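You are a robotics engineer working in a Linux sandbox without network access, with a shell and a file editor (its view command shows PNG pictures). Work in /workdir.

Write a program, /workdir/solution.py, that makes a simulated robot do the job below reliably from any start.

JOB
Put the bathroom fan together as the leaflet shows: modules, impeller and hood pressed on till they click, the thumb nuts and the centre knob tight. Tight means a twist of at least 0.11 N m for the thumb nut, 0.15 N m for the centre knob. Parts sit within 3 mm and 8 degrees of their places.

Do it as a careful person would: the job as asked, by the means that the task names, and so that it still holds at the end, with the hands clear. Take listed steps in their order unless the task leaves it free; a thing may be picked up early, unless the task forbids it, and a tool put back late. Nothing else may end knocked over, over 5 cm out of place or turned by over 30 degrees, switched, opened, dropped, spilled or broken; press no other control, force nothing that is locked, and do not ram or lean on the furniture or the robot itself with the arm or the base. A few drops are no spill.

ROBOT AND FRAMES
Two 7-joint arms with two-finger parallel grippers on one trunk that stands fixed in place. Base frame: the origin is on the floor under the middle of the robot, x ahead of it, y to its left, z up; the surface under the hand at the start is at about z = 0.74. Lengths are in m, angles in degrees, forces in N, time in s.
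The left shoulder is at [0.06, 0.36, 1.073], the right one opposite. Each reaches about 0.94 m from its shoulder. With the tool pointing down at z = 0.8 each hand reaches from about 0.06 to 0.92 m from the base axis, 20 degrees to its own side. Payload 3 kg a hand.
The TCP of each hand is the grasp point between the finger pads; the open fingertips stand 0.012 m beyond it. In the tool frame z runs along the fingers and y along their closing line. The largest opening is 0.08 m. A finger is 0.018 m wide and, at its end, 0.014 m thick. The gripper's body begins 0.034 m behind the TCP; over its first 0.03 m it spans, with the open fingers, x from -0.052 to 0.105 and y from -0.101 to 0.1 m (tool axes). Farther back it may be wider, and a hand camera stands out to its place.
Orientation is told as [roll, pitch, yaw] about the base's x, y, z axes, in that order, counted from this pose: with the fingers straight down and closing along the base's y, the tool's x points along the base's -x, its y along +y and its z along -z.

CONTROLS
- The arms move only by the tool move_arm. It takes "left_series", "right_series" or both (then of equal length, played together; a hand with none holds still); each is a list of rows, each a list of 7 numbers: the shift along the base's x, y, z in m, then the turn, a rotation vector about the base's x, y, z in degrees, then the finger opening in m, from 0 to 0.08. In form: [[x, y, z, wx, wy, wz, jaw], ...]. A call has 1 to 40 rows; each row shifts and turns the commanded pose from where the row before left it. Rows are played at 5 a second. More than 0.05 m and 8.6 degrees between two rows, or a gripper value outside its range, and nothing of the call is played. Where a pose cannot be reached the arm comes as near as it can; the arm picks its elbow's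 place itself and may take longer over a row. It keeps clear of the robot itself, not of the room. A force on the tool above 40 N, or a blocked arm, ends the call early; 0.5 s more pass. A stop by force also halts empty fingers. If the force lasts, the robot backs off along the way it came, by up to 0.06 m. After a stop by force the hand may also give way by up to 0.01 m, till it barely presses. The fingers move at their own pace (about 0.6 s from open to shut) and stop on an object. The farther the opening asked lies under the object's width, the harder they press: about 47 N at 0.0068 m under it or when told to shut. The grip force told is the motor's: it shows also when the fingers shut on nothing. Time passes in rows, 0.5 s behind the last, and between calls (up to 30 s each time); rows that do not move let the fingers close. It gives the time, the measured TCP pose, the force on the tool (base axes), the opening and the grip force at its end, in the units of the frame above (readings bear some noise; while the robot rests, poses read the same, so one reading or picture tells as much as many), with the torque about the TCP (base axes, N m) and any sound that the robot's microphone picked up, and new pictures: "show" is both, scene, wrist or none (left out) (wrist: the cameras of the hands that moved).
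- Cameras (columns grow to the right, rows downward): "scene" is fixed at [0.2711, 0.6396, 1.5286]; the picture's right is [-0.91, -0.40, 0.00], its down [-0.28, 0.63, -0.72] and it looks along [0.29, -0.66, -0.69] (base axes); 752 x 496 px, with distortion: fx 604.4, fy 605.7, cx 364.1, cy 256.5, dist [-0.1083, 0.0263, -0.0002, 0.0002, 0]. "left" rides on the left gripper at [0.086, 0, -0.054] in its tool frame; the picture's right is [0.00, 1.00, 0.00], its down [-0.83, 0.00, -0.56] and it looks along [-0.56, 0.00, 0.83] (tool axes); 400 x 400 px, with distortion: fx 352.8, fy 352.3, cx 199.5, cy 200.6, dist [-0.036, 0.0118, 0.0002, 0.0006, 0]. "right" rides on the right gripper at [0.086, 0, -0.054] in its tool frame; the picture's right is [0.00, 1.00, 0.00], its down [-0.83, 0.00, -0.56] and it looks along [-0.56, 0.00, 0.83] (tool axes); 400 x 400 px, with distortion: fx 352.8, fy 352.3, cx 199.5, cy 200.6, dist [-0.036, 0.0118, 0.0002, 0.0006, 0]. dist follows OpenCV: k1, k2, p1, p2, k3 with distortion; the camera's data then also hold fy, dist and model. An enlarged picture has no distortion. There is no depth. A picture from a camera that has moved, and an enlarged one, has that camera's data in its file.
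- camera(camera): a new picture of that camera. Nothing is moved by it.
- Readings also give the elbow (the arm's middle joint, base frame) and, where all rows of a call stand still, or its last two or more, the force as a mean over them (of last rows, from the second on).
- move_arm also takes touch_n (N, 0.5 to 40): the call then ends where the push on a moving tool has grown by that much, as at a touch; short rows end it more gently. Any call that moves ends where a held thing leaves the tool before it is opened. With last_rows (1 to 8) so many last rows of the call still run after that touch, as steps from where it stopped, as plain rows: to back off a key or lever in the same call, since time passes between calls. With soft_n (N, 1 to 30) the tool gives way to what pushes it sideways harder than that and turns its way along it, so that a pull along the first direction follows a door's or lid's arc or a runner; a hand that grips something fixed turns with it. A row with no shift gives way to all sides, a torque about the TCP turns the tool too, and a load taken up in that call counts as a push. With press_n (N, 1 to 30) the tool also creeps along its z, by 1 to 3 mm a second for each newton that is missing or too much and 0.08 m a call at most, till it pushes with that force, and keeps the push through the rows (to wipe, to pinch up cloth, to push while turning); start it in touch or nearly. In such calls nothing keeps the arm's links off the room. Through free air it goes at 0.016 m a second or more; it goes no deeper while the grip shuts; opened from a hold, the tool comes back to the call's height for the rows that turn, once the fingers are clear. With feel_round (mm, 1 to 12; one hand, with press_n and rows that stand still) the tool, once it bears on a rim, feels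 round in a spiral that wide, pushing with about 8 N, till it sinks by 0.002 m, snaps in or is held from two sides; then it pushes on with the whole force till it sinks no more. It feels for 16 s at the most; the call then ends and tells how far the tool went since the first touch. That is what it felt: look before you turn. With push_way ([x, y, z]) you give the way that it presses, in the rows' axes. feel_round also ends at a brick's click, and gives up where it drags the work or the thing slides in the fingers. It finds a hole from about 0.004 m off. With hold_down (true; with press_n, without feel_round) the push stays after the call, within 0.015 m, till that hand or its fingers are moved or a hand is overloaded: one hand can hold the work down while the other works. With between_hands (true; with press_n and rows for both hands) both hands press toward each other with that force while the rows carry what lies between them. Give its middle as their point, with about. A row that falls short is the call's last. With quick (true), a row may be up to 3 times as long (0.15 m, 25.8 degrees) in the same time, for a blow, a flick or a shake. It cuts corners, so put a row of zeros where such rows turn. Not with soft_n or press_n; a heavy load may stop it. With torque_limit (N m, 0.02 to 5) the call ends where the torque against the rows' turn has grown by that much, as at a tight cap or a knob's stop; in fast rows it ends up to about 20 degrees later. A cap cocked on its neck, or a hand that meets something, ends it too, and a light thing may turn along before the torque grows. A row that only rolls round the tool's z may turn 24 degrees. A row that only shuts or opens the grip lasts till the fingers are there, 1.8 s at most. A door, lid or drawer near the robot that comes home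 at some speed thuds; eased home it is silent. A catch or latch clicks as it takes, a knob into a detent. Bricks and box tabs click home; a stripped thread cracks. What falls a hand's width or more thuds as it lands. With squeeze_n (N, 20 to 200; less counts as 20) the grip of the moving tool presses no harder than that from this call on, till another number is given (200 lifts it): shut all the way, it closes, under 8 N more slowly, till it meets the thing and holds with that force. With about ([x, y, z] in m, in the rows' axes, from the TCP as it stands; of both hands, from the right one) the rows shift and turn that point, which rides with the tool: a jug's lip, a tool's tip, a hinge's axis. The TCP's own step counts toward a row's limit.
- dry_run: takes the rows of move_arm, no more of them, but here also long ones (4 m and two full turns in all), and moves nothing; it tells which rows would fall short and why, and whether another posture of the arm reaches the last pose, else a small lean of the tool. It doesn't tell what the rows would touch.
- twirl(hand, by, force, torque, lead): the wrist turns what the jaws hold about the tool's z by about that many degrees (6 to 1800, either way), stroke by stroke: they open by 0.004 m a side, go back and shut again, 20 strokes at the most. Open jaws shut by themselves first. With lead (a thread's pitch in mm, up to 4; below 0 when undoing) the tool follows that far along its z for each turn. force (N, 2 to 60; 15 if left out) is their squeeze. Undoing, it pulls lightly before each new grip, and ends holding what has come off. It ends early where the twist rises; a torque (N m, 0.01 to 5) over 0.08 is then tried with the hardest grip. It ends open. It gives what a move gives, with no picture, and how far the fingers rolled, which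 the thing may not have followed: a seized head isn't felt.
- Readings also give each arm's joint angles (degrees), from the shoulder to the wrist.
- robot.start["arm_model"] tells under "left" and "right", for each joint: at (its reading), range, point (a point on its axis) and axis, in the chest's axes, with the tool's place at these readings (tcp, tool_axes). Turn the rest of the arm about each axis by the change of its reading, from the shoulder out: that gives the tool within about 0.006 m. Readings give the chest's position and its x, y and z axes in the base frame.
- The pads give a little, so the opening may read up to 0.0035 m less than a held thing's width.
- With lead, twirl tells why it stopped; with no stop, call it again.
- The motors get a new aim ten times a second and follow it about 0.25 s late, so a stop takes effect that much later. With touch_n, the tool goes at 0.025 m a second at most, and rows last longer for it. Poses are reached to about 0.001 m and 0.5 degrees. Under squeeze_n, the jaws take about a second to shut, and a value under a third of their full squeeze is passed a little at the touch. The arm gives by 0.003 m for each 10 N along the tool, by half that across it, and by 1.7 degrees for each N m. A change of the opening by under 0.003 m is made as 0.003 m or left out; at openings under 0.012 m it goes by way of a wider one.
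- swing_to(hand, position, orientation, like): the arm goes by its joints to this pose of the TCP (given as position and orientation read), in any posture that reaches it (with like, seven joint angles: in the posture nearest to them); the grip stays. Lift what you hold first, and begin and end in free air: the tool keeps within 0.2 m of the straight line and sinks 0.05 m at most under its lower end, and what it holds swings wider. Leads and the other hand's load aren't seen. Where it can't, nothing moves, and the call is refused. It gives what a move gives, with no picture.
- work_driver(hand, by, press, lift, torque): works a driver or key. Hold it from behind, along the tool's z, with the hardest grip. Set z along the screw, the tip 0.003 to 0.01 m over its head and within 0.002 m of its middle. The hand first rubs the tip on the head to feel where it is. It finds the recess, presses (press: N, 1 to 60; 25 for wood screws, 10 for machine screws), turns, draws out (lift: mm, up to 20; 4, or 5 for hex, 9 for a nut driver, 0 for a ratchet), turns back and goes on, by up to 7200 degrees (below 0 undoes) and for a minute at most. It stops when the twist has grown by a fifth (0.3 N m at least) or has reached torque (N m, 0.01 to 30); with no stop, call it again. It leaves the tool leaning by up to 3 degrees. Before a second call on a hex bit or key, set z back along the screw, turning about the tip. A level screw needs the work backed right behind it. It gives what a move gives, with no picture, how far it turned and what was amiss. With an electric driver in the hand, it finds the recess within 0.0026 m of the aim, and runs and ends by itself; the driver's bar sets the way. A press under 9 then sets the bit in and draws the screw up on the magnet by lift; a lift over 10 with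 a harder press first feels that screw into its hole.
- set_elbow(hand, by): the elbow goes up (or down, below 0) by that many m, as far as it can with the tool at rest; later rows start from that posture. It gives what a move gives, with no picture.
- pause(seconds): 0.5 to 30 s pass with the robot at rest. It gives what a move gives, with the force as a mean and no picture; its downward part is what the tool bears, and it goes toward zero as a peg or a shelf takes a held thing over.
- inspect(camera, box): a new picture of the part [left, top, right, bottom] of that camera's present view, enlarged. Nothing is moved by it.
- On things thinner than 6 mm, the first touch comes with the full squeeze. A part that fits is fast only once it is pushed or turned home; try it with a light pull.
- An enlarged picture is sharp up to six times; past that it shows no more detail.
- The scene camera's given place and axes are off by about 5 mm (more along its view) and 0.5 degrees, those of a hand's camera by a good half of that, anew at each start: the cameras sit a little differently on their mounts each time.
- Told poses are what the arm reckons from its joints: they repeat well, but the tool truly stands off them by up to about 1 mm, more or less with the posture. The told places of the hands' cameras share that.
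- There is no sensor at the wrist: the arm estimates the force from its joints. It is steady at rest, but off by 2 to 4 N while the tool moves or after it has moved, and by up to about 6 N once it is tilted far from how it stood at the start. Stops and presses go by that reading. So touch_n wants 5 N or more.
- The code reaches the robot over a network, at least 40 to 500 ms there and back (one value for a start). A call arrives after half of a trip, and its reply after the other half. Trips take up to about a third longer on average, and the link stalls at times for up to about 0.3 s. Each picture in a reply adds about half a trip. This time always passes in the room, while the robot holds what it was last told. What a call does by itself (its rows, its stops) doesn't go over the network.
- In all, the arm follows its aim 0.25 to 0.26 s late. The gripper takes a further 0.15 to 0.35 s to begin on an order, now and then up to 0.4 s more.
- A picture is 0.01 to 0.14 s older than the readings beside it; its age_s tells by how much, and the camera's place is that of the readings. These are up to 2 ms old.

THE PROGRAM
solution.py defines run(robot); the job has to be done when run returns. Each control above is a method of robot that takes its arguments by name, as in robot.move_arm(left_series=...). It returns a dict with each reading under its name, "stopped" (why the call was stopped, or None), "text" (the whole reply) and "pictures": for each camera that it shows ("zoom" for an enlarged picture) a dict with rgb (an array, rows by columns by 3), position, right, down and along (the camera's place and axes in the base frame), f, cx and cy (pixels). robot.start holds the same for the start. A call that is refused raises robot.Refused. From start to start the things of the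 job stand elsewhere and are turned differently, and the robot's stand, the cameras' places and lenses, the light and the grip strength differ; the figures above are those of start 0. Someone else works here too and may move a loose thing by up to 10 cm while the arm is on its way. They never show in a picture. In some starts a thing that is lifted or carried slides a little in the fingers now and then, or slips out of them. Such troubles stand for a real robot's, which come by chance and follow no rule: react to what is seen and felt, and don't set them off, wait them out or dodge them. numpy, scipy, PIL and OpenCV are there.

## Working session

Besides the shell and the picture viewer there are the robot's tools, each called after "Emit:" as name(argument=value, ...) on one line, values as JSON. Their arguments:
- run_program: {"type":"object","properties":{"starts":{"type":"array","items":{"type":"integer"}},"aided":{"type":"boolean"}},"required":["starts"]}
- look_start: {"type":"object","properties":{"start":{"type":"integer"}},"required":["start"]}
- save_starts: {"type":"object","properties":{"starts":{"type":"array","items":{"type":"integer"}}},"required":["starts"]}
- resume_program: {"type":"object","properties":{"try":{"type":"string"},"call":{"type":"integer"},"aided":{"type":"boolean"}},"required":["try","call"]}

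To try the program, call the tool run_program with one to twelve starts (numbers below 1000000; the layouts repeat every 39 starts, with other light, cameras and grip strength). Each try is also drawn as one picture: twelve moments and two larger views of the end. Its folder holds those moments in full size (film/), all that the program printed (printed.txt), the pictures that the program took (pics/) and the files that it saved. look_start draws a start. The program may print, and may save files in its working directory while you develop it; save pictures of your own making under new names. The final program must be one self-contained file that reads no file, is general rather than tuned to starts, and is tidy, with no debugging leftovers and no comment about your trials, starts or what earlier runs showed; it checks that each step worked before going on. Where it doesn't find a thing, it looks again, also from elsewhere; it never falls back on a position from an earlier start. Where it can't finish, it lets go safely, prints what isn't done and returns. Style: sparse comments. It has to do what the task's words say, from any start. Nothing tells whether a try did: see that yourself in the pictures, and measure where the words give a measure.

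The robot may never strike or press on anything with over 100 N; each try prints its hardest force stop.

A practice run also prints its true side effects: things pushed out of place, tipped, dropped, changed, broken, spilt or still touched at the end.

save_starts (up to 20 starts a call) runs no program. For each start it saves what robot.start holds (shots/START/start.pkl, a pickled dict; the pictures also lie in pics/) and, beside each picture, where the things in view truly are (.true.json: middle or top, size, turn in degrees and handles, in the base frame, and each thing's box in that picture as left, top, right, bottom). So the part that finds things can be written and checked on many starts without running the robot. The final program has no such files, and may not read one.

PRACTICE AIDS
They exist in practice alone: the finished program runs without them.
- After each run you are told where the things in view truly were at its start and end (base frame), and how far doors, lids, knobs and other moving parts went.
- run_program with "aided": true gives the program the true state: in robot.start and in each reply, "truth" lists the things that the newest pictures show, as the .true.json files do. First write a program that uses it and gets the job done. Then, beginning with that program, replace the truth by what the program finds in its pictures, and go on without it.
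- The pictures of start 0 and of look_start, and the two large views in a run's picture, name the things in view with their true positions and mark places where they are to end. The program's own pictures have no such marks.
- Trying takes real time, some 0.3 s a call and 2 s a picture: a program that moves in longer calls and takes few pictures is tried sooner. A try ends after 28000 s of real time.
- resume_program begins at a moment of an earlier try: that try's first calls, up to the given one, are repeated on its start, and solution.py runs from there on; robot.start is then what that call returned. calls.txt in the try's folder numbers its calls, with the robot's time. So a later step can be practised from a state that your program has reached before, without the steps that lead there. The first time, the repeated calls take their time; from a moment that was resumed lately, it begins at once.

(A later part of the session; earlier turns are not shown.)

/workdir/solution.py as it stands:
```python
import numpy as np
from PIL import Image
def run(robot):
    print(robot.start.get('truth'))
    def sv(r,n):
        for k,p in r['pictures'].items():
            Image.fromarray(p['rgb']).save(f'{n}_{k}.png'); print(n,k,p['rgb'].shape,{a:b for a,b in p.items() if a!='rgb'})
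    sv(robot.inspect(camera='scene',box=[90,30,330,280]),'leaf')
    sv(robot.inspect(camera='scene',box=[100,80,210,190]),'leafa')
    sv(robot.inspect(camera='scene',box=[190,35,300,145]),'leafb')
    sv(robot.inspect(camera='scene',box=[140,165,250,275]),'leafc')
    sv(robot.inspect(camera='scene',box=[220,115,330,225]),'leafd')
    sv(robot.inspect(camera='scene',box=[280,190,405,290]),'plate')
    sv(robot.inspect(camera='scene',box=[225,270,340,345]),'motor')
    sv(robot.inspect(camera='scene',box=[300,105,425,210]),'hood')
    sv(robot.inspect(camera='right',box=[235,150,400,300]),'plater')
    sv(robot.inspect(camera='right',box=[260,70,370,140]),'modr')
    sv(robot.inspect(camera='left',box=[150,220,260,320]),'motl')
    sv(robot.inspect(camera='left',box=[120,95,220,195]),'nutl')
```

View /workdir/tmp/a.png

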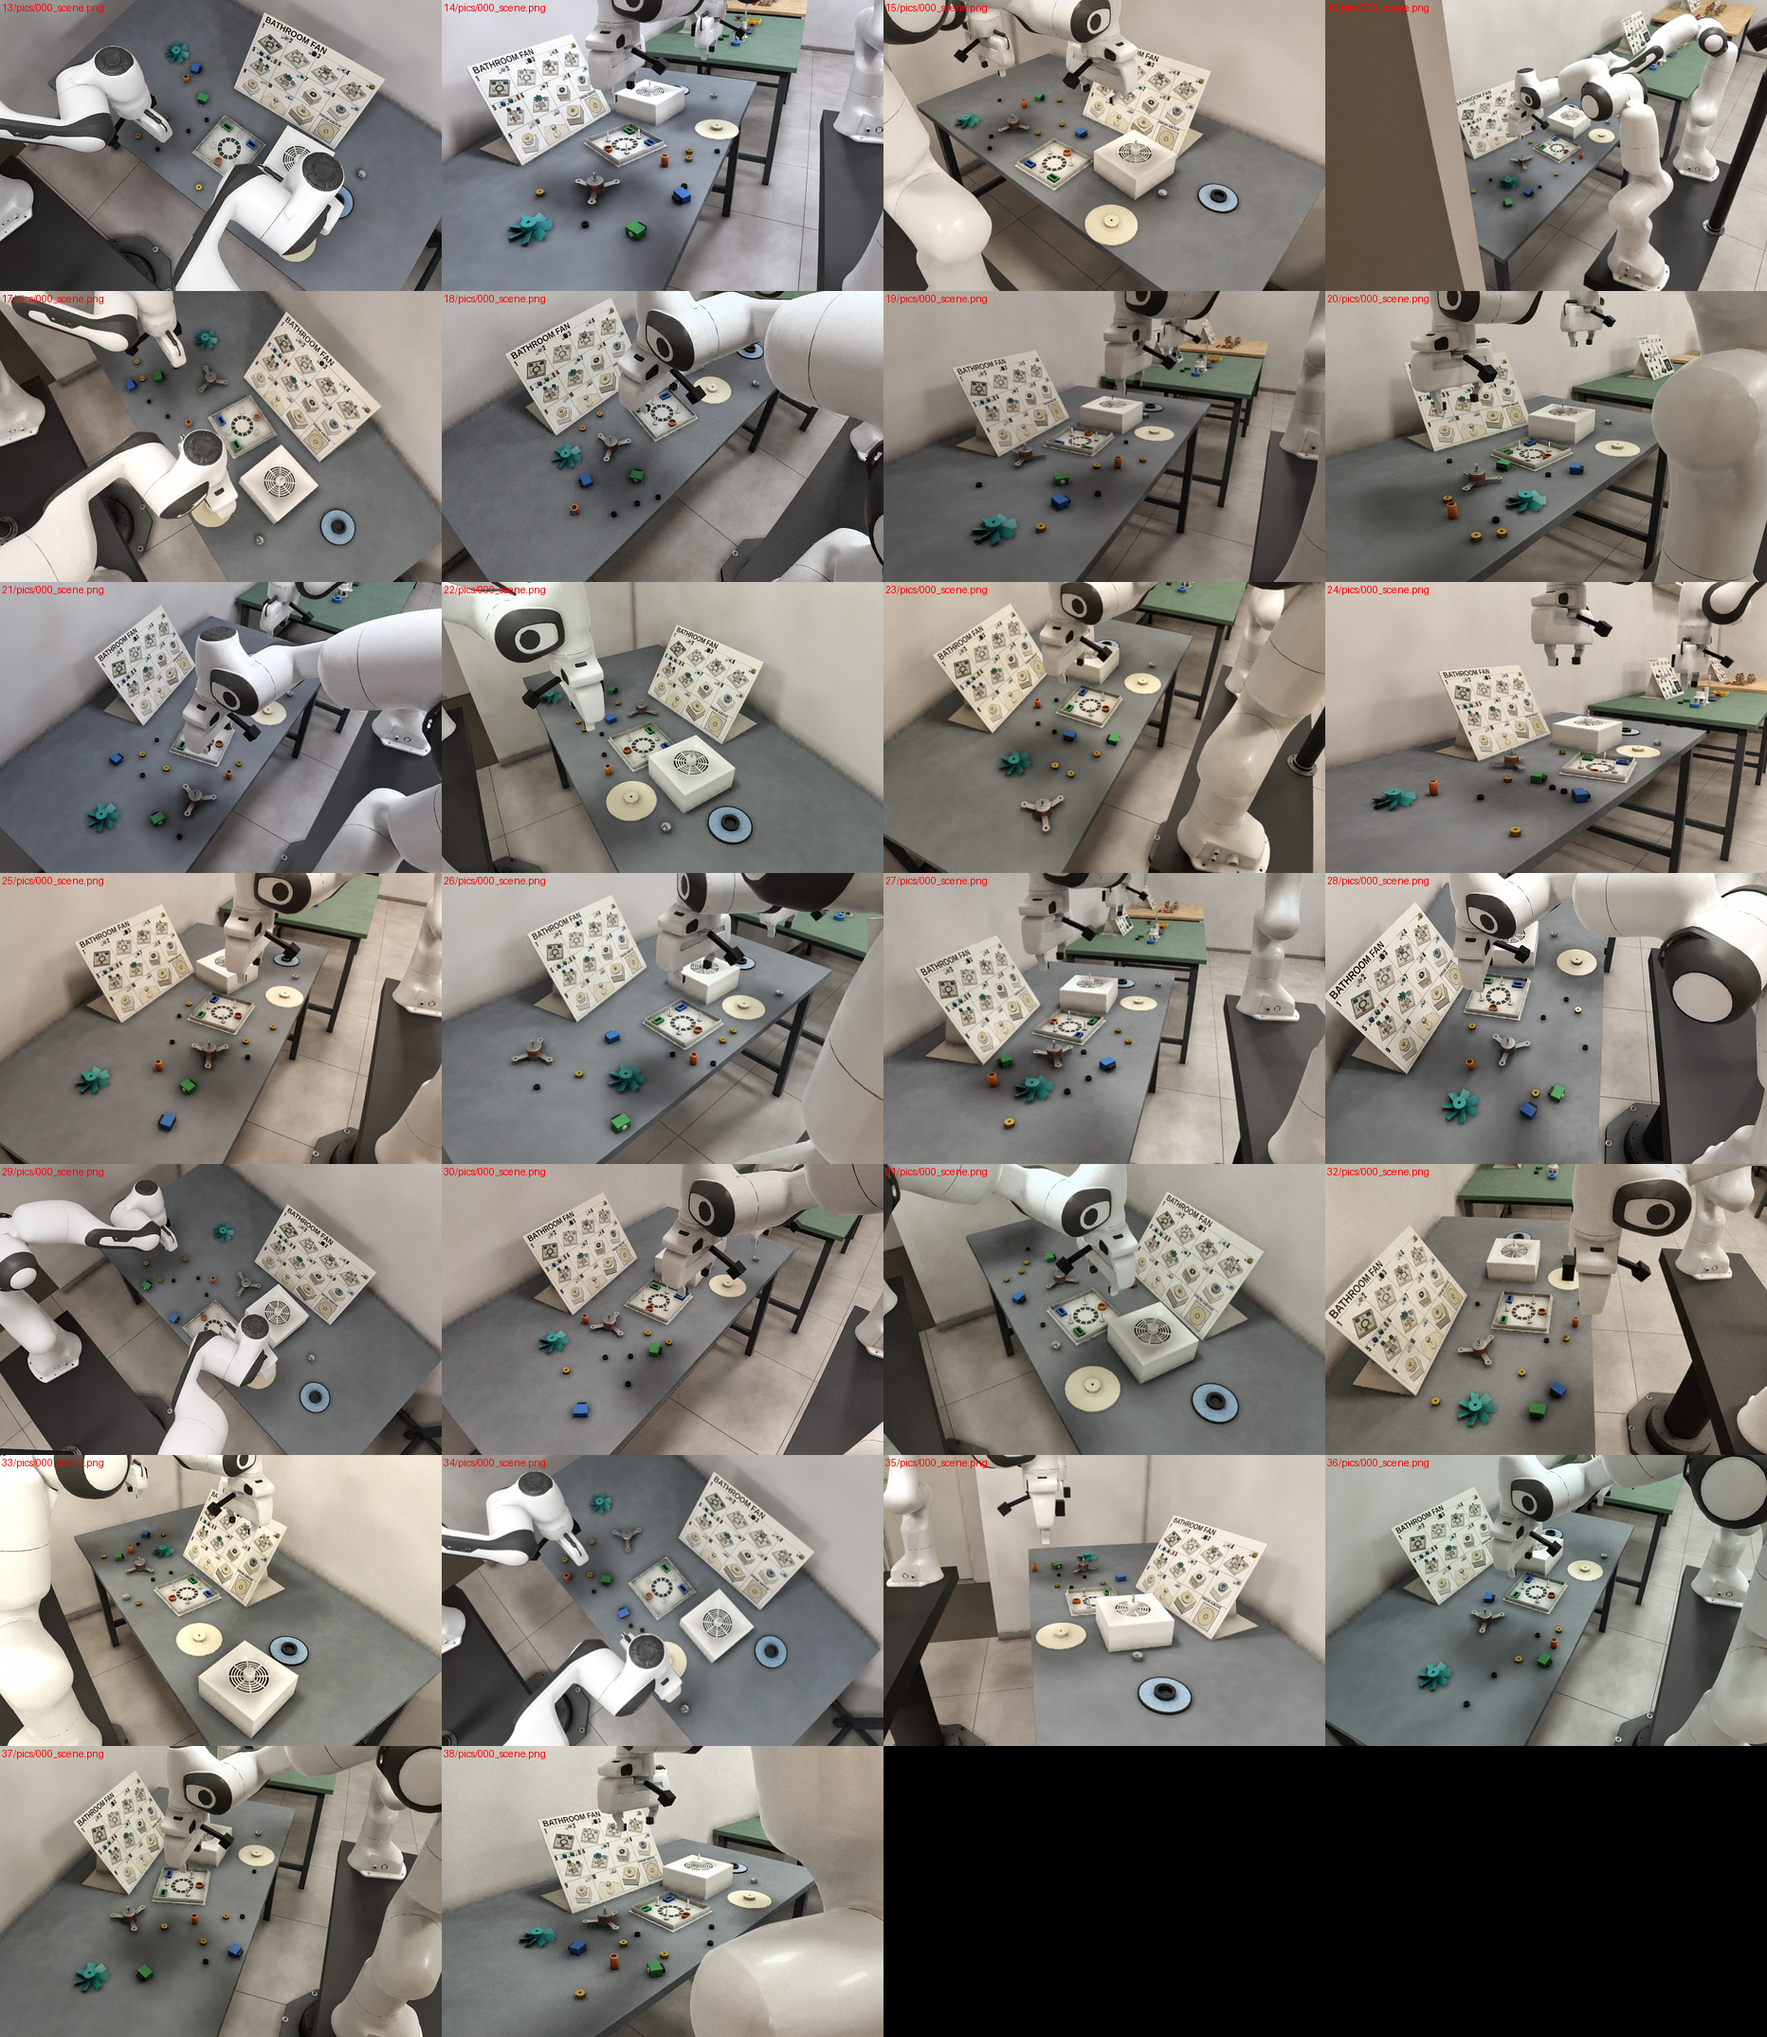

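View /workdir/tmp/b.png

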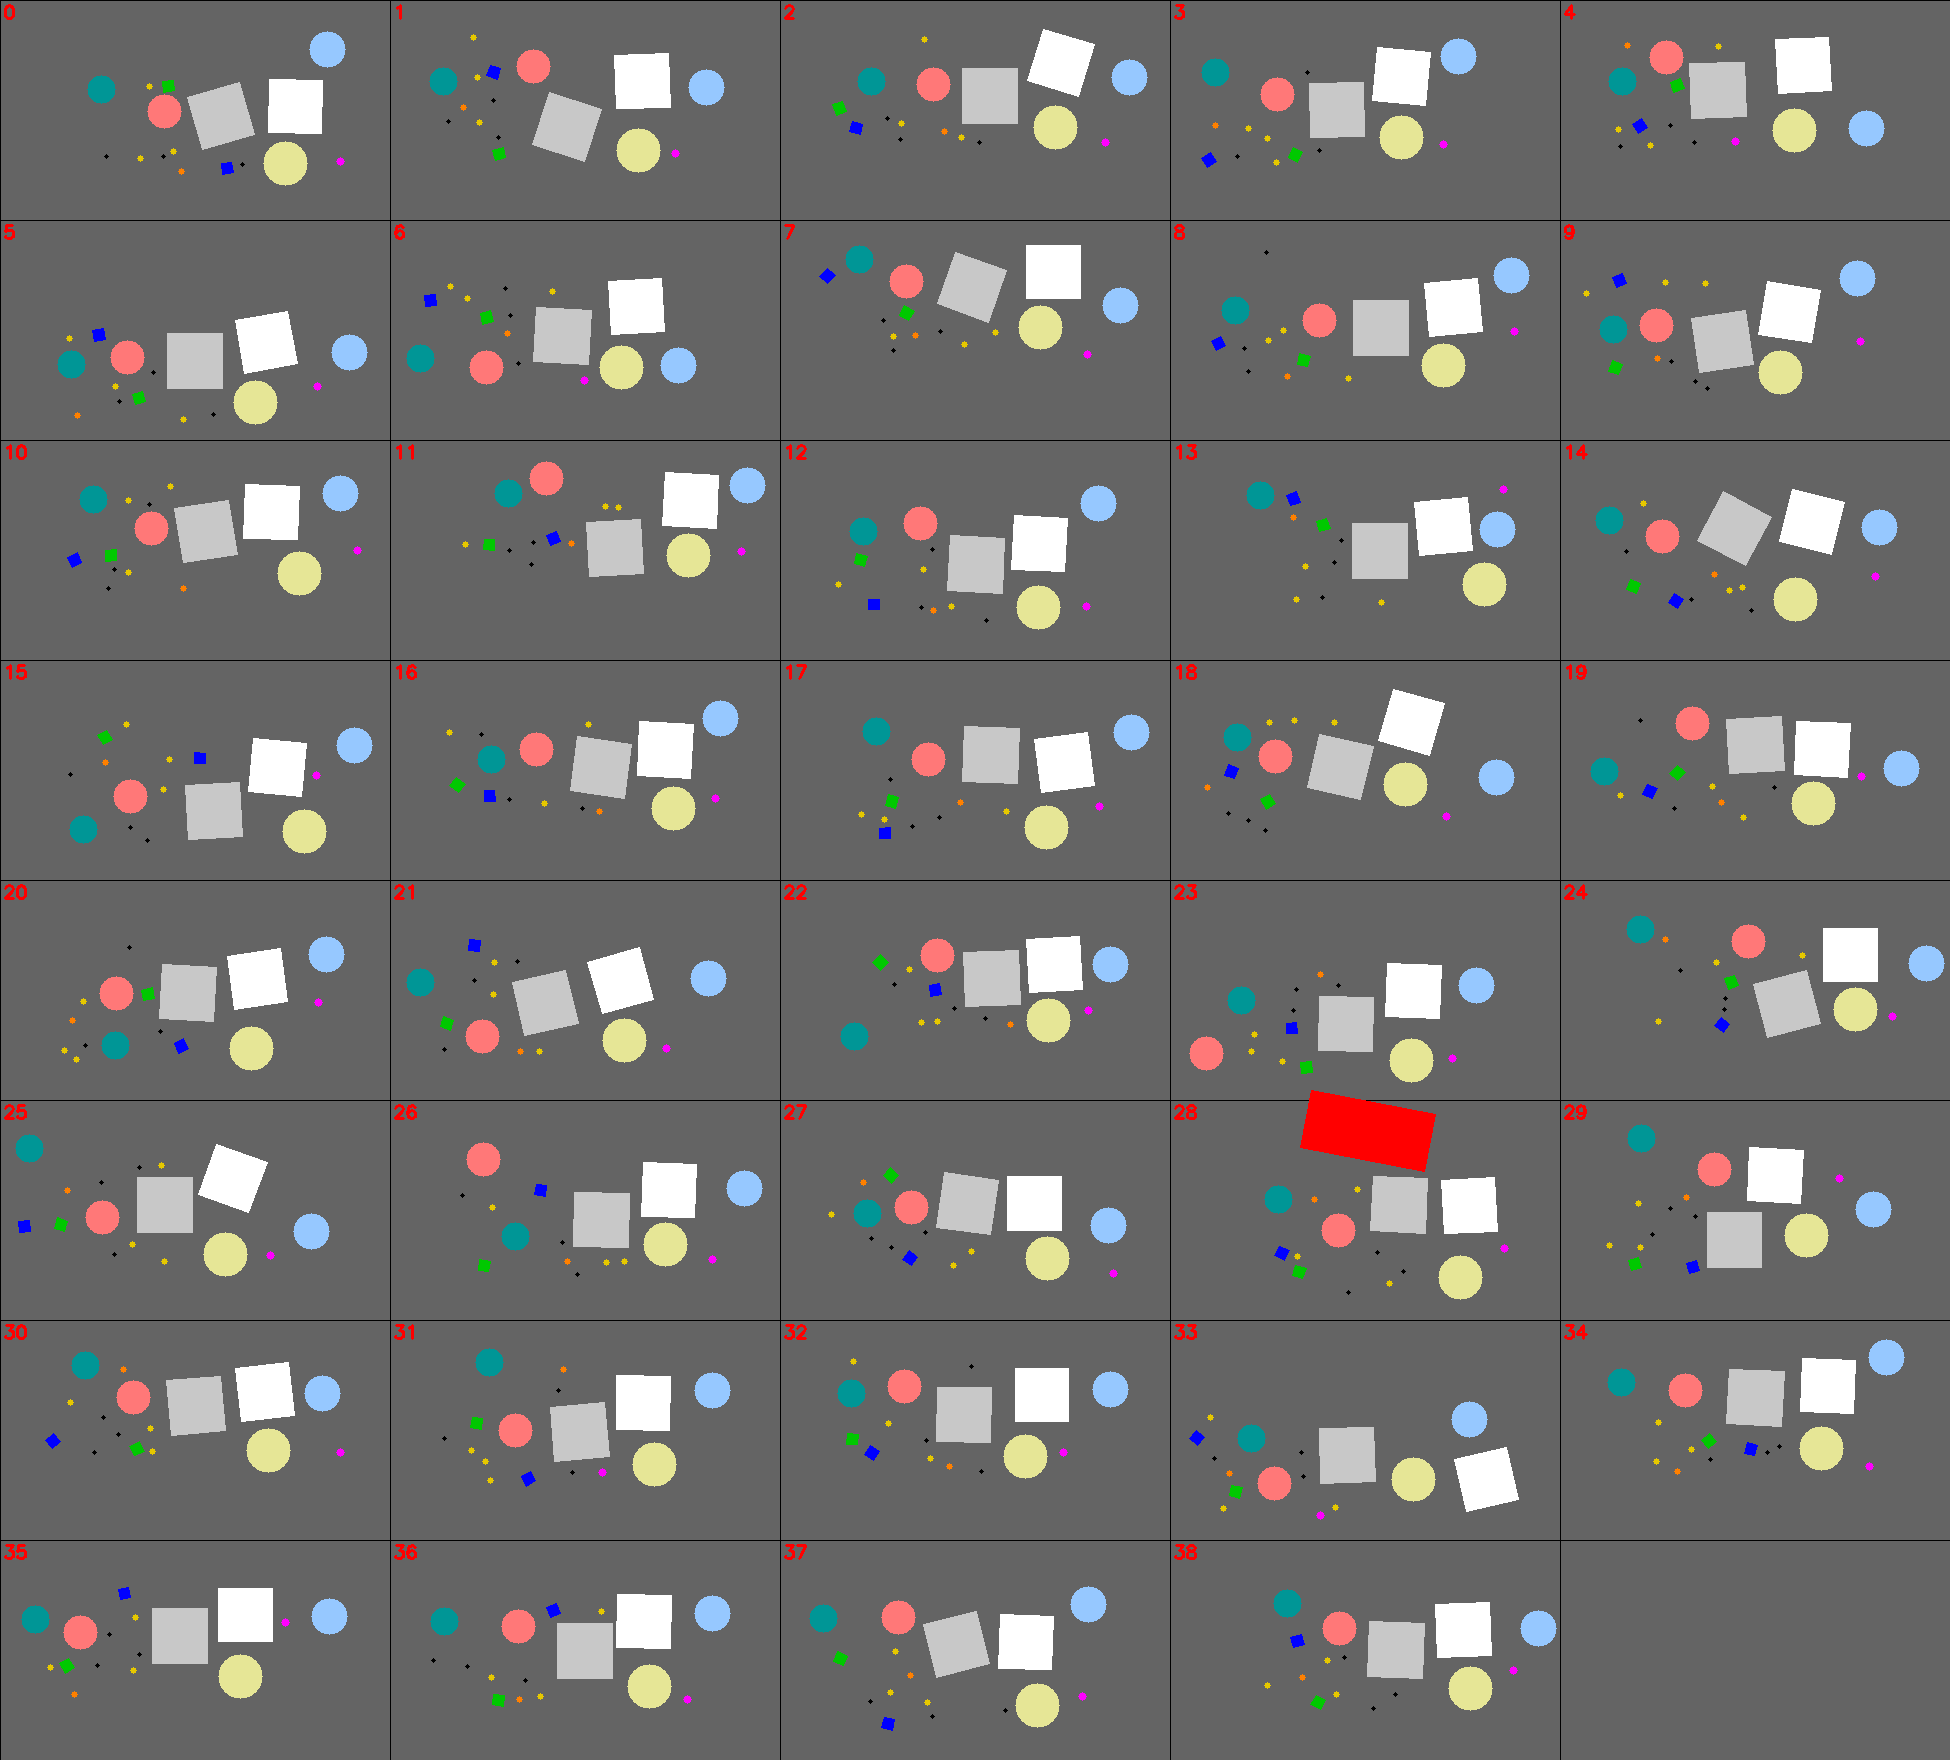

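```bash
cd /workdir; mkdir -p dev; cat > dev/x_core.py <<'E'
import numpy as np, cv2, pickle, time
from scipy.spatial.transform import Rotation as Rot
DOWN=np.diag([-1.,1,-1])
def rv(v): return Rot.from_rotvec(np.radians(v)).as_matrix()
def tool(yaw=0,tilt=0): return rv([0,0,yaw])@rv([0,-tilt,0])@DOWN
CAMP=np.array([.086,0,-.054]); CAMA=np.array([-.5607,0,.828])
class X:
    def __init__(s,robot):
        s.robot=robot; s.r=robot.start; s.jaw={'left':.08,'right':.08}; s.log=[]
    def pose(s,h):
        return np.array(s.r[h+'_position']),Rot.from_euler('xyz',s.r[h+'_orientation'],degrees=True).as_matrix()@DOWN
    def rows(s,h,p,R,step=.04,turn=8):
        p0,R0=s.pose(h); d=np.array(p)-p0; w=np.degrees(Rot.from_matrix(R@R0.T).as_rotvec())
        n=int(max(1,np.ceil(np.linalg.norm(d)/step),np.ceil(np.linalg.norm(w)/turn)))
        return [[*map(float,d/n),*map(float,w/n),s.jaw[h]]]*n
    def play(s,h,rows,**k):
        for i in range(0,len(rows),40):
            t=time.time()
            s.r=s.robot.move_arm(**{h+'_series':rows[i:i+40]},**k)
        return s.r
    def go(s,h,p,R=None,step=.04,turn=8,say=True,**k):
        if R is None: R=s.pose(h)[1]
        s.play(h,s.rows(h,p,R,step,turn),**k)
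        q,Q=s.pose(h)
        if say: print(h,'go',np.round(p,4),'err mm',np.round((q-p)*1e3,1),'deg',np.round(np.degrees(Rot.from_matrix(Q@R.T).as_rotvec()),2),'F',s.r[h+'_wrist_force'],s.r['stopped'],s.r[h+'_joint angles'],s.r['clock'])
    def grip(s,h,w,**k):
        s.jaw[h]=w; s.play(h,[[0,0,0,0,0,0,w]],**k); print(h,'grip',w,s.r[h+'_finger_gap'],s.r[h+'_finger_force'],s.r['clock'])
    def keep(s,name,r,h):
        for k,p in r['pictures'].items():
            s.log.append(dict(name=name,cam=h,pic=p,pose={a:b for a,b in s.r.items() if a not in('pictures','text')},truth=r.get('truth')))
            cv2.imwrite(f'x_{name}.png',p['rgb'][...,::-1])
        return p
    def shot(s,h,name): return s.keep(name,s.robot.camera(camera=h),h)
    def zoom(s,h,name,pt,rad):
        if h=='scene':
            c=s.robot.start['pictures']['scene']; d=np.array(pt)-c['position']; x,y,z=d@c['right'],d@c['down'],d@c['along']; W,H=752,496
        else:
            c=s.robot.start['pictures'][h]; p,R=s.pose(h); d=R.T@(np.array(pt)-p)-CAMP; x,y,z=d[1],d@[-.828,0,-.5607],d@CAMA; W=H=400
        k=1+c['dist'][0]*(x*x+y*y)/z/z
        u,v,r=c['cx']+c['f']*x/z*k,c['cy']+c['f']*y/z*k,min(max(33,c['f']*rad/z),199)
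        u=np.clip(u,r,W-r);v=np.clip(v,r,H-r)
        return s.keep(name,s.robot.inspect(camera=h,box=[int(u-r),int(v-r),int(u+r),int(v+r)]),h)
    def aim(s,h,pt,dist,yaw=0,tilt=0,**k):
        R=tool(yaw,tilt); s.go(h,np.array(pt)-R@(CAMP+CAMA*dist),R,**k)
    def save(s): pickle.dump(s.log,open('log.pkl','wb'))
    def true(s,name,r=None): return [t for t in (r or s.robot.start)['truth'] if t['name']==name]
E
cat > dev/e1.py <<'E'
def run(robot):
    x=X(robot); T=lambda n,i=0:np.array(x.true(n)[i]['centre'])
    t0=time.time()
    x.go('right',[.45,-.45,1.1])
    print(x.r['text'])
    P=T('fan back plate'); P[2]=.745
    for i,(yaw,tilt,d) in enumerate([(0,0,.3),(-45,0,.3),(-90,0,.3),(-135,0,.3),(45,0,.3),(0,-25,.27),(0,20,.3),(0,0,.22)]):
        x.aim('left',P,d,yaw,tilt); x.zoom('left',f'plateL{i}',P,.12)
    x.aim('left',P,.25,0,0)
    a=np.radians(-74); Rp=rv([0,0,-74])
    for i,q in enumerate([(0,.055,.02),(.048,-.0275,.02),(-.048,-.0275,.02),(0,-.06,.01),(.05,.06,.01),(-.05,.06,.01),(.08,.08,.01),(-.08,-.08,.01)]):
        x.zoom('left',f'pd{i}',P*[1,1,0]+[0,0,.74]+Rp@q,.026)
    x.go('left',x.pose('left')[0]+[0,0,.05])
    for n,k,rad in [('fan motor','motor',.07),('impeller','imp',.058),('timer module','timer',.03),('thumb nut','nut',.016),('rubber bush','bush',.014),('capacitor','cap',.024)]:
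        p=T(n)
        for j,(yaw,tilt,d) in enumerate([(0,0,.22),(-70,0,.22),(0,-30,.22)]):
            x.aim('left',p,d,yaw,tilt); x.zoom('left',f'{k}{j}',p,rad)
            if k in('motor','imp'): x.zoom('left',f'{k}{j}c',p+[0,0,.015],.026)
    x.go('left',[.45,.45,1.1],tool())
    for i,(yaw,tilt,d) in enumerate([(0,0,.33),(45,0,.33),(90,0,.33),(135,0,.33),(-45,0,.33),(0,-25,.3),(0,20,.35),(0,0,.27)]):
        x.aim('right',P,d,yaw,tilt); x.zoom('right',f'plateR{i}',P,.12)
    x.go('right',x.pose('right')[0]+[0,0,.08])
    for n,k,rad,dd in [('humidity module','hum',.03,.22),('front disc','disc',.085,.25),('centre knob','knob',.02,.22),('fan hood','hood',.14,.34),('filter mat','mat',.075,.36)]:
        p=T(n)
        for j,(yaw,tilt,d) in enumerate([(0,0,dd),(40 if k=='mat' else 70,0,dd),(0,-30 if k!='mat' else 15,dd)]):
            x.aim('right',p,d,yaw,tilt); x.zoom('right',f'{k}{j}',p,rad)
            if k in('disc','mat'): x.zoom('right',f'{k}{j}c',p,.03)
            if k=='hood': x.zoom('right',f'{k}{j}c',p+[0,0,.035],.035)
    x.go('right',[.45,-.45,1.1],tool())
    x.go('left',[.5,.2,1.1],tool(0,0))
    for i,yaw in enumerate([24,-66,-156]):
        x.go('left',[.5,.2,1.1],tool(yaw,0)); x.shot('scene',f'hands{i}')
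    x.save(); print('real',time.time()-t0)
E
cat dev/x_core.py dev/e1.py > solution.py
```

```text
(no output)
```

Emit:
run_program(starts=[0], aided=true)

```text
start 0: the program ran to its end; ended at 139 s after 134 calls; force stops 3, the hardest at 50 N; side effects: none; picture: runs/004_start0/film.png
truly, at the start (base frame, m): fan back plate middle [0.643, -0.136, 0.758], turned -74.0 degrees; rubber bush middle [0.507, 0.246, 0.745], turned -17.0 degrees; rubber bush middle [0.482, -0.21, 0.745], turned 127.0 degrees; rubber bush middle [0.508, 0.056, 0.745], turned -85.0 degrees; fan motor middle [0.659, 0.05, 0.769], turned -90.0 degrees; capacitor middle [0.457, -0.005, 0.757], turned -139.0 degrees; filter mat middle [0.864, -0.491, 0.748], turned 101.0 degrees; front disc middle [0.486, -0.35, 0.748], turned 80.0 degrees; thumb nut middle [0.501, 0.133, 0.746], turned -161.0 degrees; thumb nut middle [0.742, 0.102, 0.746], turned 144.0 degrees; thumb nut middle [0.525, 0.021, 0.746], turned 91.0 degrees; impeller middle [0.732, 0.26, 0.753], turned -150.0 degrees; timer module middle [0.743, 0.039, 0.751], turned -174.0 degrees; humidity module middle [0.469, -0.158, 0.751], turned -82.0 degrees; fan hood middle [0.675, -0.385, 0.801], turned -91.0 degrees; centre knob middle [0.491, -0.534, 0.749], turned 58.0 degrees
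truly, at the end (base frame, m): fan back plate middle [0.643, -0.136, 0.758], turned -74.0 degrees; rubber bush middle [0.507, 0.246, 0.745], turned -17.0 degrees; rubber bush middle [0.482, -0.21, 0.745], turned 127.0 degrees; rubber bush middle [0.508, 0.056, 0.745], turned -85.0 degrees; fan motor middle [0.659, 0.05, 0.769], turned -90.0 degrees; capacitor middle [0.457, -0.005, 0.757], turned -139.0 degrees; filter mat middle [0.864, -0.491, 0.748], turned 101.0 degrees; front disc middle [0.486, -0.35, 0.748], turned 80.0 degrees; thumb nut middle [0.501, 0.133, 0.746], turned -161.0 degrees; thumb nut middle [0.742, 0.102, 0.746], turned 144.0 degrees; thumb nut middle [0.525, 0.021, 0.746], turned 91.0 degrees; impeller middle [0.732, 0.26, 0.753], turned -150.0 degrees; timer module middle [0.743, 0.039, 0.751], turned -174.0 degrees; humidity module middle [0.469, -0.158, 0.751], turned -82.0 degrees; fan hood middle [0.675, -0.385, 0.801], turned -91.0 degrees; centre knob middle [0.491, -0.534, 0.749], turned 58.0 degrees
.8  0.6 -0.7] deg [-0.19  0.07 -0.  ] F [3.6, -2.0, 1.9] None [72.3, -28.4, -83.6, 151.3, -45.5, 41.9, -43.3] 92.1
right go [ 0.5156 -0.35    0.9076] err mm [ 0.1 -0.2 -0.1] deg [-0.09 -0.    0.05] F [-0.8, -1.9, 0.6] None [124.6, -28.1, -120.5, 121.4, -20.8, 76.5, 18.4] 96.0
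right go [ 0.4536 -0.534   0.8772] err mm [ 1.2 -0.2 -0.2] deg [-0.2 -0.   0.4] F [0.8, -1.4, -0.3] None [86.1, -5.4, -111.6, 150.4, -11.0, 28.0, -16.2] 99.5
right go [ 0.4782 -0.5691  0.8772] err mm [-0.9 -1.  -0.5] deg [ 0.35  0.08 -0.3 ] F [1.1, -0.4, 0.4] None [80.9, -20.9, -111.2, 141.9, -34.5, 35.5, -72.1] 103.4
right go [ 0.5227 -0.534   0.8787] err mm [0.1 0.5 0.5] deg [0.  0.2 0. ] F [-2.1, -2.1, -0.2] None [120.7, -31.4, -134.7, 114.0, -28.7, 77.1, 2.4] 106.9
right go [ 0.5704 -0.385   1.0285] err mm [-1.2 -1.2 -0.3] deg [-0.1 -0.2  0.1] F [1.2, -0.1, -1.2] None [112.5, 8.4, -116.6, 129.5, 9.1, 54.3, -9.8] 109.4
right go [ 0.6392 -0.4833  1.0285] err mm [ 0.9  0.1 -0. ] deg [0.1  0.28 0.  ] F [-0.5, 1.4, 0.0] None [111.5, -19.8, -118.6, 111.2, -19.8, 60.9, -68.5] 113.1
right go [ 0.6981 -0.385   1.0504] err mm [0.4 0.8 0.4] deg [-0.17  0.1  -0.1 ] F [0.1, -1.3, 0.4] None [153.3, -51.4, -131.1, 54.5, -30.0, 116.3, 12.7] 116.9
right go [ 0.7481 -0.491   0.9921] err mm [-0.3 -0.4 -0.5] deg [0.1 0.  0.3] F [0.9, -1.4, 1.0] None [130.1, -43.7, -126.6, 84.6, -36.1, 69.9, 8.0] 120.5
right go [ 0.7753 -0.5655  0.9921] err mm [ 0.1 -0.3 -0.7] deg [ 0.14 -0.01  0.2 ] F [1.3, -1.1, -0.8] None [130.6, -54.7, -123.6, 68.0, -43.8, 78.3, -37.6] 123.3
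right go [ 0.6889 -0.491   0.9538] err mm [0.2 0.2 0. ] deg [-0.19  0.   -0.35] F [0.7, -1.2, 1.4] None [112.2, -33.5, -121.1, 114.8, -41.6, 37.9, 14.6] 127.0
right go [ 0.45 -0.45  1.1 ] err mm [-0.3 -0.1 -0.4] deg [-0.  -0.3 -0.2] F [0.7, -1.1, 0.0] None [41.6, -41.6, -46.4, 140.4, -30.2, 73.2, 13.1] 130.5
left go [0.5 0.2 1.1] err mm [ 123.4 -319.4 -169.7] deg [-0.89  1.38 80.69] F [0.4, -1.7, -1.4] None [-2.8, 88.7, 96.9, 71.7, -90.0, 95.8, -210.3] 131.5
left go [0.5 0.2 1.1] err mm [ 123.4 -319.4 -169.7] deg [-1.11  1.12 56.69] F [0.3, -1.8, -1.4] None [-2.8, 88.7, 96.9, 71.7, -90.0, 95.8, -210.3] 132.6
left go [0.5 0.2 1.1] err mm [ 123.4 -319.4 -169.7] deg [1.0000e-02 2.0200e+00 1.4669e+02] F [0.4, -1.7, -1.4] None [-2.8, 88.7, 96.9, 71.7, -90.0, 95.8, -210.3] 134.1
left go [0.5 0.2 1.1] err mm [ 0.7 -0.3 -0.2] deg [-0.23 -0.21 -0.7 ] F [-0.9, 0.0, -0.9] None [-64.6, 73.6, 116.0, 124.8, -61.3, 100.3, -89.9] 138.8
real 99.05231547355652
```

```bash
cd /workdir; R=$(ls -d runs/* | tail -1); echo $R; cut -c1-220 $R/printed.txt | head -90
```

```text
runs/004_start0
right go [ 0.45 -0.45  1.1 ] err mm [ 0.1  0.  -0.1] deg [ 0.1  0.  -0. ] F [0.8, 0.5, -0.3] None [-3.7, -27.4, -8.4, 141.7, -4.1, 65.7, -9.4] 1.7
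clock: 1.7
left_position: [0.4076, 0.0494, 1.0475]
left_orientation: [0.0, 0.0, 0.0]
left_wrist_force: [-0.3, -0.4, 0.4]
left_wrist_torque: [0.06, -0.05, -0.03]
left_finger_gap: 0.0799
left_finger_force: 0.1
left_joint angles: [35.0, -12.4, 6.6, 136.1, 1.7, 56.2, 40.5]
left_elbow: [0.0639, 0.3452, 1.3988]
right_position: [0.4501, -0.45, 1.0999]
right_orientation: [0.1, 0.1, 0.0]
right_wrist_force: [0.8, 0.5, -0.3]
right_wrist_torque: [-0.14, 0.06, -0.12]
right_finger_gap: 0.0799
right_finger_force: 0.0
right_joint angles: [-3.7, -27.4, -8.4, 141.7, -4.1, 65.7, -9.4]
right_elbow: [-0.014, -0.367, 1.3908]
right joints allow a turn about the tool's z of: [190.0, -250.0]
chest position: [0.0, -0.0, 1.0729]
chest axes: [[1.0, -0.0001, 0.0], [0.0001, 1.0, 0.0], [0.0, 0.0, 1.0]]
left go [ 0.5608 -0.136   0.9394] err mm [-0.3  0.2  1. ] deg [ 0.1  0.1 -0. ] F [-1.1, 1.2, -0.4] None [38.6, 35.3, 7.7, 87.4, -5.3, 57.8, 47.7] 3.9
left go [ 0.5849 -0.0779  0.9394] err mm [ 0.3  0.3 -0.5] deg [-0.14 -0.14 -0.4 ] F [0.2, -0.7, 1.4] None [27.4, 32.1, 14.6, 94.0, -9.5, 54.9, -0.1] 6.4
left go [ 0.643  -0.0538  0.9394] err mm [0.2 0.3 0.1] deg [0.1 0.  0.4] F [1.3, -1.8, -0.4] None [19.4, 38.9, 20.7, 84.0, -14.9, 59.9, -46.2] 8.9
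left go [ 0.7011 -0.0779  0.9394] err mm [-0.1 -0.4  0.2] deg [-0.    0.28 -0.  ] F [-0.4, 0.3, 1.2] None [20.1, 55.1, 25.8, 57.2, -21.9, 72.1, -92.3] 11.4
left go [ 0.5849 -0.1941  0.9394] err mm [25.8 25.3 -0.5] deg [-0.05  0.36 37.8 ] F [-0.5, -0.7, -0.6] None [7.4, 82.7, 89.9, 60.5, -83.2, 93.5, -209.1] 16.7
left go [ 0.6554 -0.136   0.9263] err mm [-44.6 -33.   12.8] deg [ 18.3  -20.24  81.42] F [-0.4, -0.8, 0.0] None [7.6, 82.6, 89.8, 60.3, -83.1, 93.6, -209.1] 18.3
left go [ 0.4993 -0.136   0.8996] err mm [110.9 -31.9  39.3] deg [-14.29  16.67  82.04] F [-1.4, -0.3, -0.1] None [7.4, 86.8, 96.2, 60.8, -90.0, 97.0, -208.6] 19.8
left go [ 0.6056 -0.136   0.8732] err mm [  4.2 -32.2  65.6] deg [ 0.25  0.22 82.9 ] F [-0.8, 0.0, 0.0] None [7.5, 86.8, 96.2, 60.8, -89.9, 97.1, -208.7] 21.4
left go [ 0.5888 -0.136   0.898 ] err mm [ 21.  -32.2  40.8] deg [ 0.25  0.22 82.9 ] F [-0.7, 0.1, -0.1] None [7.5, 86.8, 96.2, 60.8, -89.9, 97.1, -208.7] 22.9
left go [ 0.6098 -0.1682  0.9888] err mm [  1.5   1.7 -34.2] deg [0. 0. 0.] F [-0.3, -0.9, 0.1] None [7.5, 83.9, 94.2, 60.0, -86.5, 96.8, -209.1] 27.9
left go [0.6216 0.05   0.8972] err mm [  -9.9 -216.2   58.3] deg [ 0.25  0.22 82.9 ] F [-0.3, -0.5, 0.0] None [7.6, 83.8, 94.2, 59.8, -86.5, 96.9, -209.2] 28.9
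left go [0.6462 0.0851 0.8972] err mm [ -34.5 -251.2   58.3] deg [4.100e-01 5.000e-02 1.529e+02] F [-0.3, -0.6, 0.0] None [7.6, 83.8, 94.2, 59.8, -86.5, 96.9, -209.2] 31.0
left go [0.6907 0.05   0.8987] err mm [ -79.  -216.1   56.8] deg [ 21.9  -24.32  80.78] F [-0.3, -0.6, 0.1] None [7.6, 83.8, 94.2, 59.8, -86.5, 96.9, -209.2] 33.0
left go [0.6946 0.26   0.8812] err mm [ -82.6 -424.3   74. ] deg [ 0.17  0.3  82.9 ] F [0.3, -1.2, -0.1] None [7.2, 84.7, 95.5, 60.4, -87.7, 97.5, -209.1] 34.9
left go [0.7192 0.2951 0.8812] err mm [-107.2 -459.6   74. ] deg [4.100e-01 5.000e-02 1.529e+02] F [0.4, -1.3, 0.0] None [7.3, 84.7, 95.5, 60.4, -87.7, 97.5, -209.1] 37.0
left go [0.7637 0.26   0.8827] err mm [-152.2 -423.3   72.8] deg [ 21.83 -24.23  80.79] F [0.0, -0.9, 0.2] None [6.9, 85.8, 97.2, 61.0, -89.5, 98.4, -208.9] 39.2
left go [0.7056 0.039  0.8792] err mm [ -94.1 -202.2   75.8] deg [ 0.17  0.3  82.9 ] F [0.0, -0.6, 0.3] None [6.9, 85.8, 97.2, 61.0, -89.5, 98.4, -208.9] 41.2
left go [0.7302 0.0741 0.8792] err mm [-118.7 -237.3   75.8] deg [  0.39   0.18 152.9 ] F [0.0, -0.6, 0.3] None [6.9, 85.8, 97.2, 61.0, -89.5, 98.4, -208.9] 42.7
left go [0.7747 0.039  0.8807] err mm [-163.2 -202.2   74.3] deg [ 21.83 -24.23  80.79] F [0.1, -0.6, 0.3] None [6.9, 85.8, 97.2, 61.0, -89.5, 98.4, -208.9] 44.2
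left go [0.4636 0.133  0.8742] err mm [ 147.2 -292.9   79.7] deg [ 0.09  0.23 82.4 ] F [-0.4, 0.5, -0.1] None [6.2, 87.7, 99.8, 62.4, -92.2, 99.7, -209.0] 45.7
left go [0.4882 0.1681 0.8742] err mm [ 122.6 -328.1   80. ] deg [  0.26   0.17 152.4 ] F [-0.6, 0.4, 0.0] None [6.2, 87.7, 99.8, 62.4, -92.2, 99.7, -209.0] 47.2
left go [0.5327 0.133  0.8757] err mm [  79.  -291.1   78.1] deg [ 21.18 -24.19  80.44] F [-0.8, 0.3, -0.6] None [5.5, 87.8, 99.8, 63.3, -92.2, 99.3, -208.7] 48.7
left go [0.4696 0.246  0.8732] err mm [ 140.2 -401.8   79.6] deg [-0.13  0.32 81.9 ] F [-1.4, 0.4, -0.7] None [4.8, 87.9, 99.7, 64.4, -92.0, 99.4, -208.9] 50.2
left go [0.4942 0.2811 0.8732] err mm [ 115.6 -437.    79.6] deg [9.000e-02 4.200e-01 1.519e+02] F [-1.5, 0.3, -0.7] None [4.8, 87.9, 99.7, 64.4, -92.0, 99.4, -208.9] 51.7
left go [0.5387 0.246  0.8747] err mm [  70.6 -400.9   78.3] deg [ 21.27 -24.35  79.9 ] F [-1.1, 0.1, -0.2] None [4.2, 86.4, 97.5, 65.0, -89.6, 98.1, -208.6] 53.2
left go [ 0.4196 -0.005   0.8852] err mm [ 187.6 -148.5   67.5] deg [-0.13  0.32 81.4 ] F [-0.7, -0.5, 0.2] None [3.6, 86.4, 97.5, 66.0, -89.5, 98.0, -208.8] 54.8
left go [0.4442 0.0301 0.8852] err mm [ 162.9 -183.6   67.5] deg [1.000e-01 4.200e-01 1.514e+02] F [-0.8, -0.5, 0.2] None [3.7, 86.4, 97.5, 65.9, -89.5, 98.1, -208.8] 56.2
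left go [ 0.4887 -0.005   0.8867] err mm [ 118.4 -148.5   66. ] deg [ 21.14 -24.42  79.41] F [-0.7, -0.5, 0.2] None [3.7, 86.4, 97.5, 65.9, -89.5, 98.1, -208.8] 57.8
left go [0.45 0.45 1.1 ] err mm [ 156.5 -599.1 -146. ] deg [-0.13  0.32 80.9 ] F [-1.6, 1.2, 0.4] None [2.5, 86.3, 97.5, 67.3, -89.2, 98.1, -208.9] 59.3
right go [ 0.544  -0.136   0.9642] err mm [ -39.  -128.3   56.4] deg [0. 0. 0.] F [2.6, -1.1, -0.3] stopped in row 7 (right hand): the force on the tool passed its limit at 40 N (the readings are from after the stop) (ha
right go [ 0.573  -0.206   0.9642] err mm [-27.9 -28.   26.7] deg [  1.85   0.37 -17.09] F [-7.7, -12.0, 8.9] None [8.1, -2.2, 6.0, 134.0, 2.8, 47.8, -15.7] 63.6
right go [ 0.643  -0.235   0.9642] err mm [-74.5   1.2  19.4] deg [  1.74  -1.39 -50.3 ] F [-12.9, -11.3, 12.7] None [112.5, -10.3, -97.9, 131.0, -13.5, 46.3, -16.2] 67.3
right go [ 0.713  -0.206   0.9642] err mm [-144.3  -27.7   19.3] deg [  2.44  -0.8  -95.6 ] F [-12.4, -11.2, 12.6] None [112.5, -10.2, -97.9, 131.1, -13.4, 46.0, -15.9] 68.8
right go [ 0.573  -0.066   0.9642] err mm [  -4.3 -167.7   19.3] deg [-0.77 -2.38 84.38] F [-12.4, -11.2, 12.7] None [112.5, -10.2, -97.9, 131.1, -13.4, 46.0, -15.9] 70.3
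right go [ 0.6506 -0.136   0.9559] err mm [-81.9 -97.7  27.6] deg [  8.78 -26.32  38.76] F [-12.4, -11.2, 12.7] None [112.5, -10.2, -97.9, 131.1, -13.4, 46.0, -15.9] 71.8
right go [ 0.4588 -0.136   0.9289] err mm [ 98.2 -87.2  49.2] deg [-4.87 13.69 34.18] F [-1.7, -3.3, 3.2] stopped in row 3 (right hand): the force on the tool passed its limit at 41 N (the readings are from after the sto
right go [ 0.5776 -0.136   0.9146] err mm [-13.8 -73.8  50.4] deg [ 2.2  -6.11 30.7 ] F [1.6, -1.2, 0.7] stopped in row 3 (left hand): the force on the tool passed its limit at 50 N (the readings are from after the stop)
right go [ 0.5638 -0.2098  1.045 ] err mm [-1.1 -0.6  1.4] deg [-0.56  0.37 -0.93] F [2.4, 1.4, -0.1] None [88.5, -15.3, -69.9, 129.4, -16.8, 51.4, -1.2] 77.2
right go [ 0.4316 -0.158   0.8792] err mm [ 0.3 -0.4  0.1] deg [-0.1  0.1  0.1] F [2.0, -0.4, 1.3] None [91.2, 0.8, -62.5, 152.0, 1.4, 27.8, 27.4] 79.4
right go [ 0.4562 -0.1931  0.8792] err mm [ 0.5 -0.6  0.1] deg [0.04 0.41 0.5 ] F [0.9, 0.0, 0.8] None [80.8, 2.6, -57.4, 150.5, 4.9, 28.5, -51.3] 82.5
right go [ 0.5007 -0.158   0.8807] err mm [-29.3 -22.3  -1.6] deg [ 11.71 -16.85  44.23] F [0.1, -0.2, -0.8] None [83.5, 15.0, -58.8, 138.7, 18.1, 46.4, -35.5] 84.6
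right go [ 0.4318 -0.35    0.901 ] err mm [ 0.3 -0.2  0.7] deg [0.1 0.  0. ] F [2.7, 2.0, 1.6] None [57.2, -20.6, -61.8, 159.4, -32.5, 35.1, 24.5] 87.8
right go [ 0.4675 -0.4009  0.901 ] err mm [-0.8  0.6 -0.7] deg [-0.19  0.07 -0.  ] F [3.6, -2.0, 1.9] None [72.3, -28.4, -83.6, 151.3, -45.5, 41.9, -43.3] 92.1
right go [ 0.5156 -0.35    0.9076] err mm [ 0.1 -0.2 -0.1] deg [-0.09 -0.    0.05] F [-0.8, -1.9, 0.6] None [124.6, -28.1, -120.5, 121.4, -20.8, 76.5, 18.4] 96.0
right go [ 0.4536 -0.534   0.8772] err mm [ 1.2 -0.2 -0.2] deg [-0.2 -0.   0.4] F [0.8, -1.4, -0.3] None [86.1, -5.4, -111.6, 150.4, -11.0, 28.0, -16.2] 99.5
right go [ 0.4782 -0.5691  0.8772] err mm [-0.9 -1.  -0.5] deg [ 0.35  0.08 -0.3 ] F [1.1, -0.4, 0.4] None [80.9, -20.9, -111.2, 141.9, -34.5, 35.5, -72.1] 103.4
right go [ 0.5227 -0.534   0.8787] err mm [0.1 0.5 0.5] deg [0.  0.2 0. ] F [-2.1, -2.1, -0.2] None [120.7, -31.4, -134.7, 114.0, -28.7, 77.1, 2.4] 106.9
right go [ 0.5704 -0.385   1.0285] err mm [-1.2 -1.2 -0.3] deg [-0.1 -0.2  0.1] F [1.2, -0.1, -1.2] None [112.5, 8.4, -116.6, 129.5, 9.1, 54.3, -9.8] 109.4
right go [ 0.6392 -0.4833  1.0285] err mm [ 0.9  0.1 -0. ] deg [0.1  0.28 0.  ] F [-0.5, 1.4, 0.0] None [111.5, -19.8, -118.6, 111.2, -19.8, 60.9, -68.5] 113.1
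right go [ 0.6981 -0.385   1.0504] err mm [0.4 0.8 0.4] deg [-0.17  0.1  -0.1 ] F [0.1, -1.3, 0.4] None [153.3, -51.4, -131.1, 54.5, -30.0, 116.3, 12.7] 116.9
right go [ 0.7481 -0.491   0.9921] err mm [-0.3 -0.4 -0.5] deg [0.1 0.  0.3] F [0.9, -1.4, 1.0] None [130.1, -43.7, -126.6, 84.6, -36.1, 69.9, 8.0] 120.5
right go [ 0.7753 -0.5655  0.9921] err mm [ 0.1 -0.3 -0.7] deg [ 0.14 -0.01  0.2 ] F [1.3, -1.1, -0.8] None [130.6, -54.7, -123.6, 68.0, -43.8, 78.3, -37.6] 123.3
right go [ 0.6889 -0.491   0.9538] err mm [0.2 0.2 0. ] deg [-0.19  0.   -0.35] F [0.7, -1.2, 1.4] None [112.2, -33.5, -121.1, 114.8, -41.6, 37.9, 14.6] 127.0
right go [ 0.45 -0.45  1.1 ] err mm [-0.3 -0.1 -0.4] deg [-0.  -0.3 -0.2] F [0.7, -1.1, 0.0] None [41.6, -41.6, -46.4, 140.4, -30.2, 73.2, 13.1] 130.5
left go [0.5 0.2 1.1] err mm [ 123.4 -319.4 -169.7] deg [-0.89  1.38 80.69] F [0.4, -1.7, -1.4] None [-2.8, 88.7, 96.9, 71.7, -90.0, 95.8, -210.3] 131.5
left go [0.5 0.2 1.1] err mm [ 123.4 -319.4 -169.7] deg [-1.11  1.12 56.69] F [0.3, -1.8, -1.4] None [-2.8, 88.7, 96.9, 71.7, -90.0, 95.8, -210.3] 132.6
left go [0.5 0.2 1.1] err mm [ 123.4 -319.4 -169.7] deg [1.0000e-02 2.0200e+00 1.4669e+02] F [0.4, -1.7, -1.4] None [-2.8, 88.7, 96.9, 71.7, -90.0, 95.8, -210.3] 134.1
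left go [0.5 0.2 1.1] err mm [ 0.7 -0.3 -0.2] deg [-0.23 -0.21 -0.7 ] F [-0.9, 0.0, -0.9] None [-64.6, 73.6, 116.0, 124.8, -61.3, 100.3, -89.9] 138.8
real 99.05231547355652
```

```bash
cd /workdir; python3 - <<'E'
s=open('dev/x_core.py').read()
a=s.index("    def rows(");b=s.index("    def play(")
s=s[:a]+'''    def split(s,h,R):
        q=Rot.from_matrix(R@DOWN).as_quat(); y=np.degrees(2*np.arctan2(q[2],q[3]))
        mid=-60 if h=='left' else 60
        y=(y-mid+180)%360-180+mid
        return y,Rot.from_matrix(rv([0,0,-y])@R@DOWN).as_rotvec(degrees=True)
    def rows(s,h,p,R,step=.04,turn=8):
        p0,R0=s.pose(h); d=np.array(p)-p0
        (y0,t0),(y1,t1)=s.split(h,R0),s.split(h,R)
        n=int(max(1,np.ceil(np.linalg.norm(d)/step),np.ceil(np.hypot(y1-y0,np.linalg.norm(t1-t0))*1.05/turn)))
        Rs=[rv([0,0,y0+(y1-y0)*k/n])@rv(t0+(t1-t0)*k/n) for k in range(n+1)]
        return [[*map(float,d/n),*map(float,Rot.from_matrix(B@A.T).as_rotvec(degrees=True)),s.jaw[h]] for A,B in zip(Rs,Rs[1:])]
'''+s[b:]
s=s.replace("    def grip(","        if np.linalg.norm(q-p)>.01 and 'touch_n' not in k: print(s.r['text']); s.save(); raise RuntimeError('short')\n    def grip(")
open('dev/x_core.py','w').write(s)
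e=open('dev/e1.py').read()
e=e.replace("(0,0,.3),(-45,0,.3),(-90,0,.3),(-135,0,.3),(45,0,.3)","(0,0,.3),(-45,0,.3),(-90,0,.3),(-135,0,.3),(30,0,.3)").replace("(0,-25,.27)","(-35,-25,.27)").replace("(0,-30,.22)","(-20,-30,.22)")
e=e.replace("(135,0,.33),(-45,0,.33)","(135,0,.33),(-30,0,.33)").replace("    print(x.r['text'])\n","")
open('dev/e1.py','w').write(e)
E
cat dev/x_core.py dev/e1.py > solution.py
```

```text
(no output)
```

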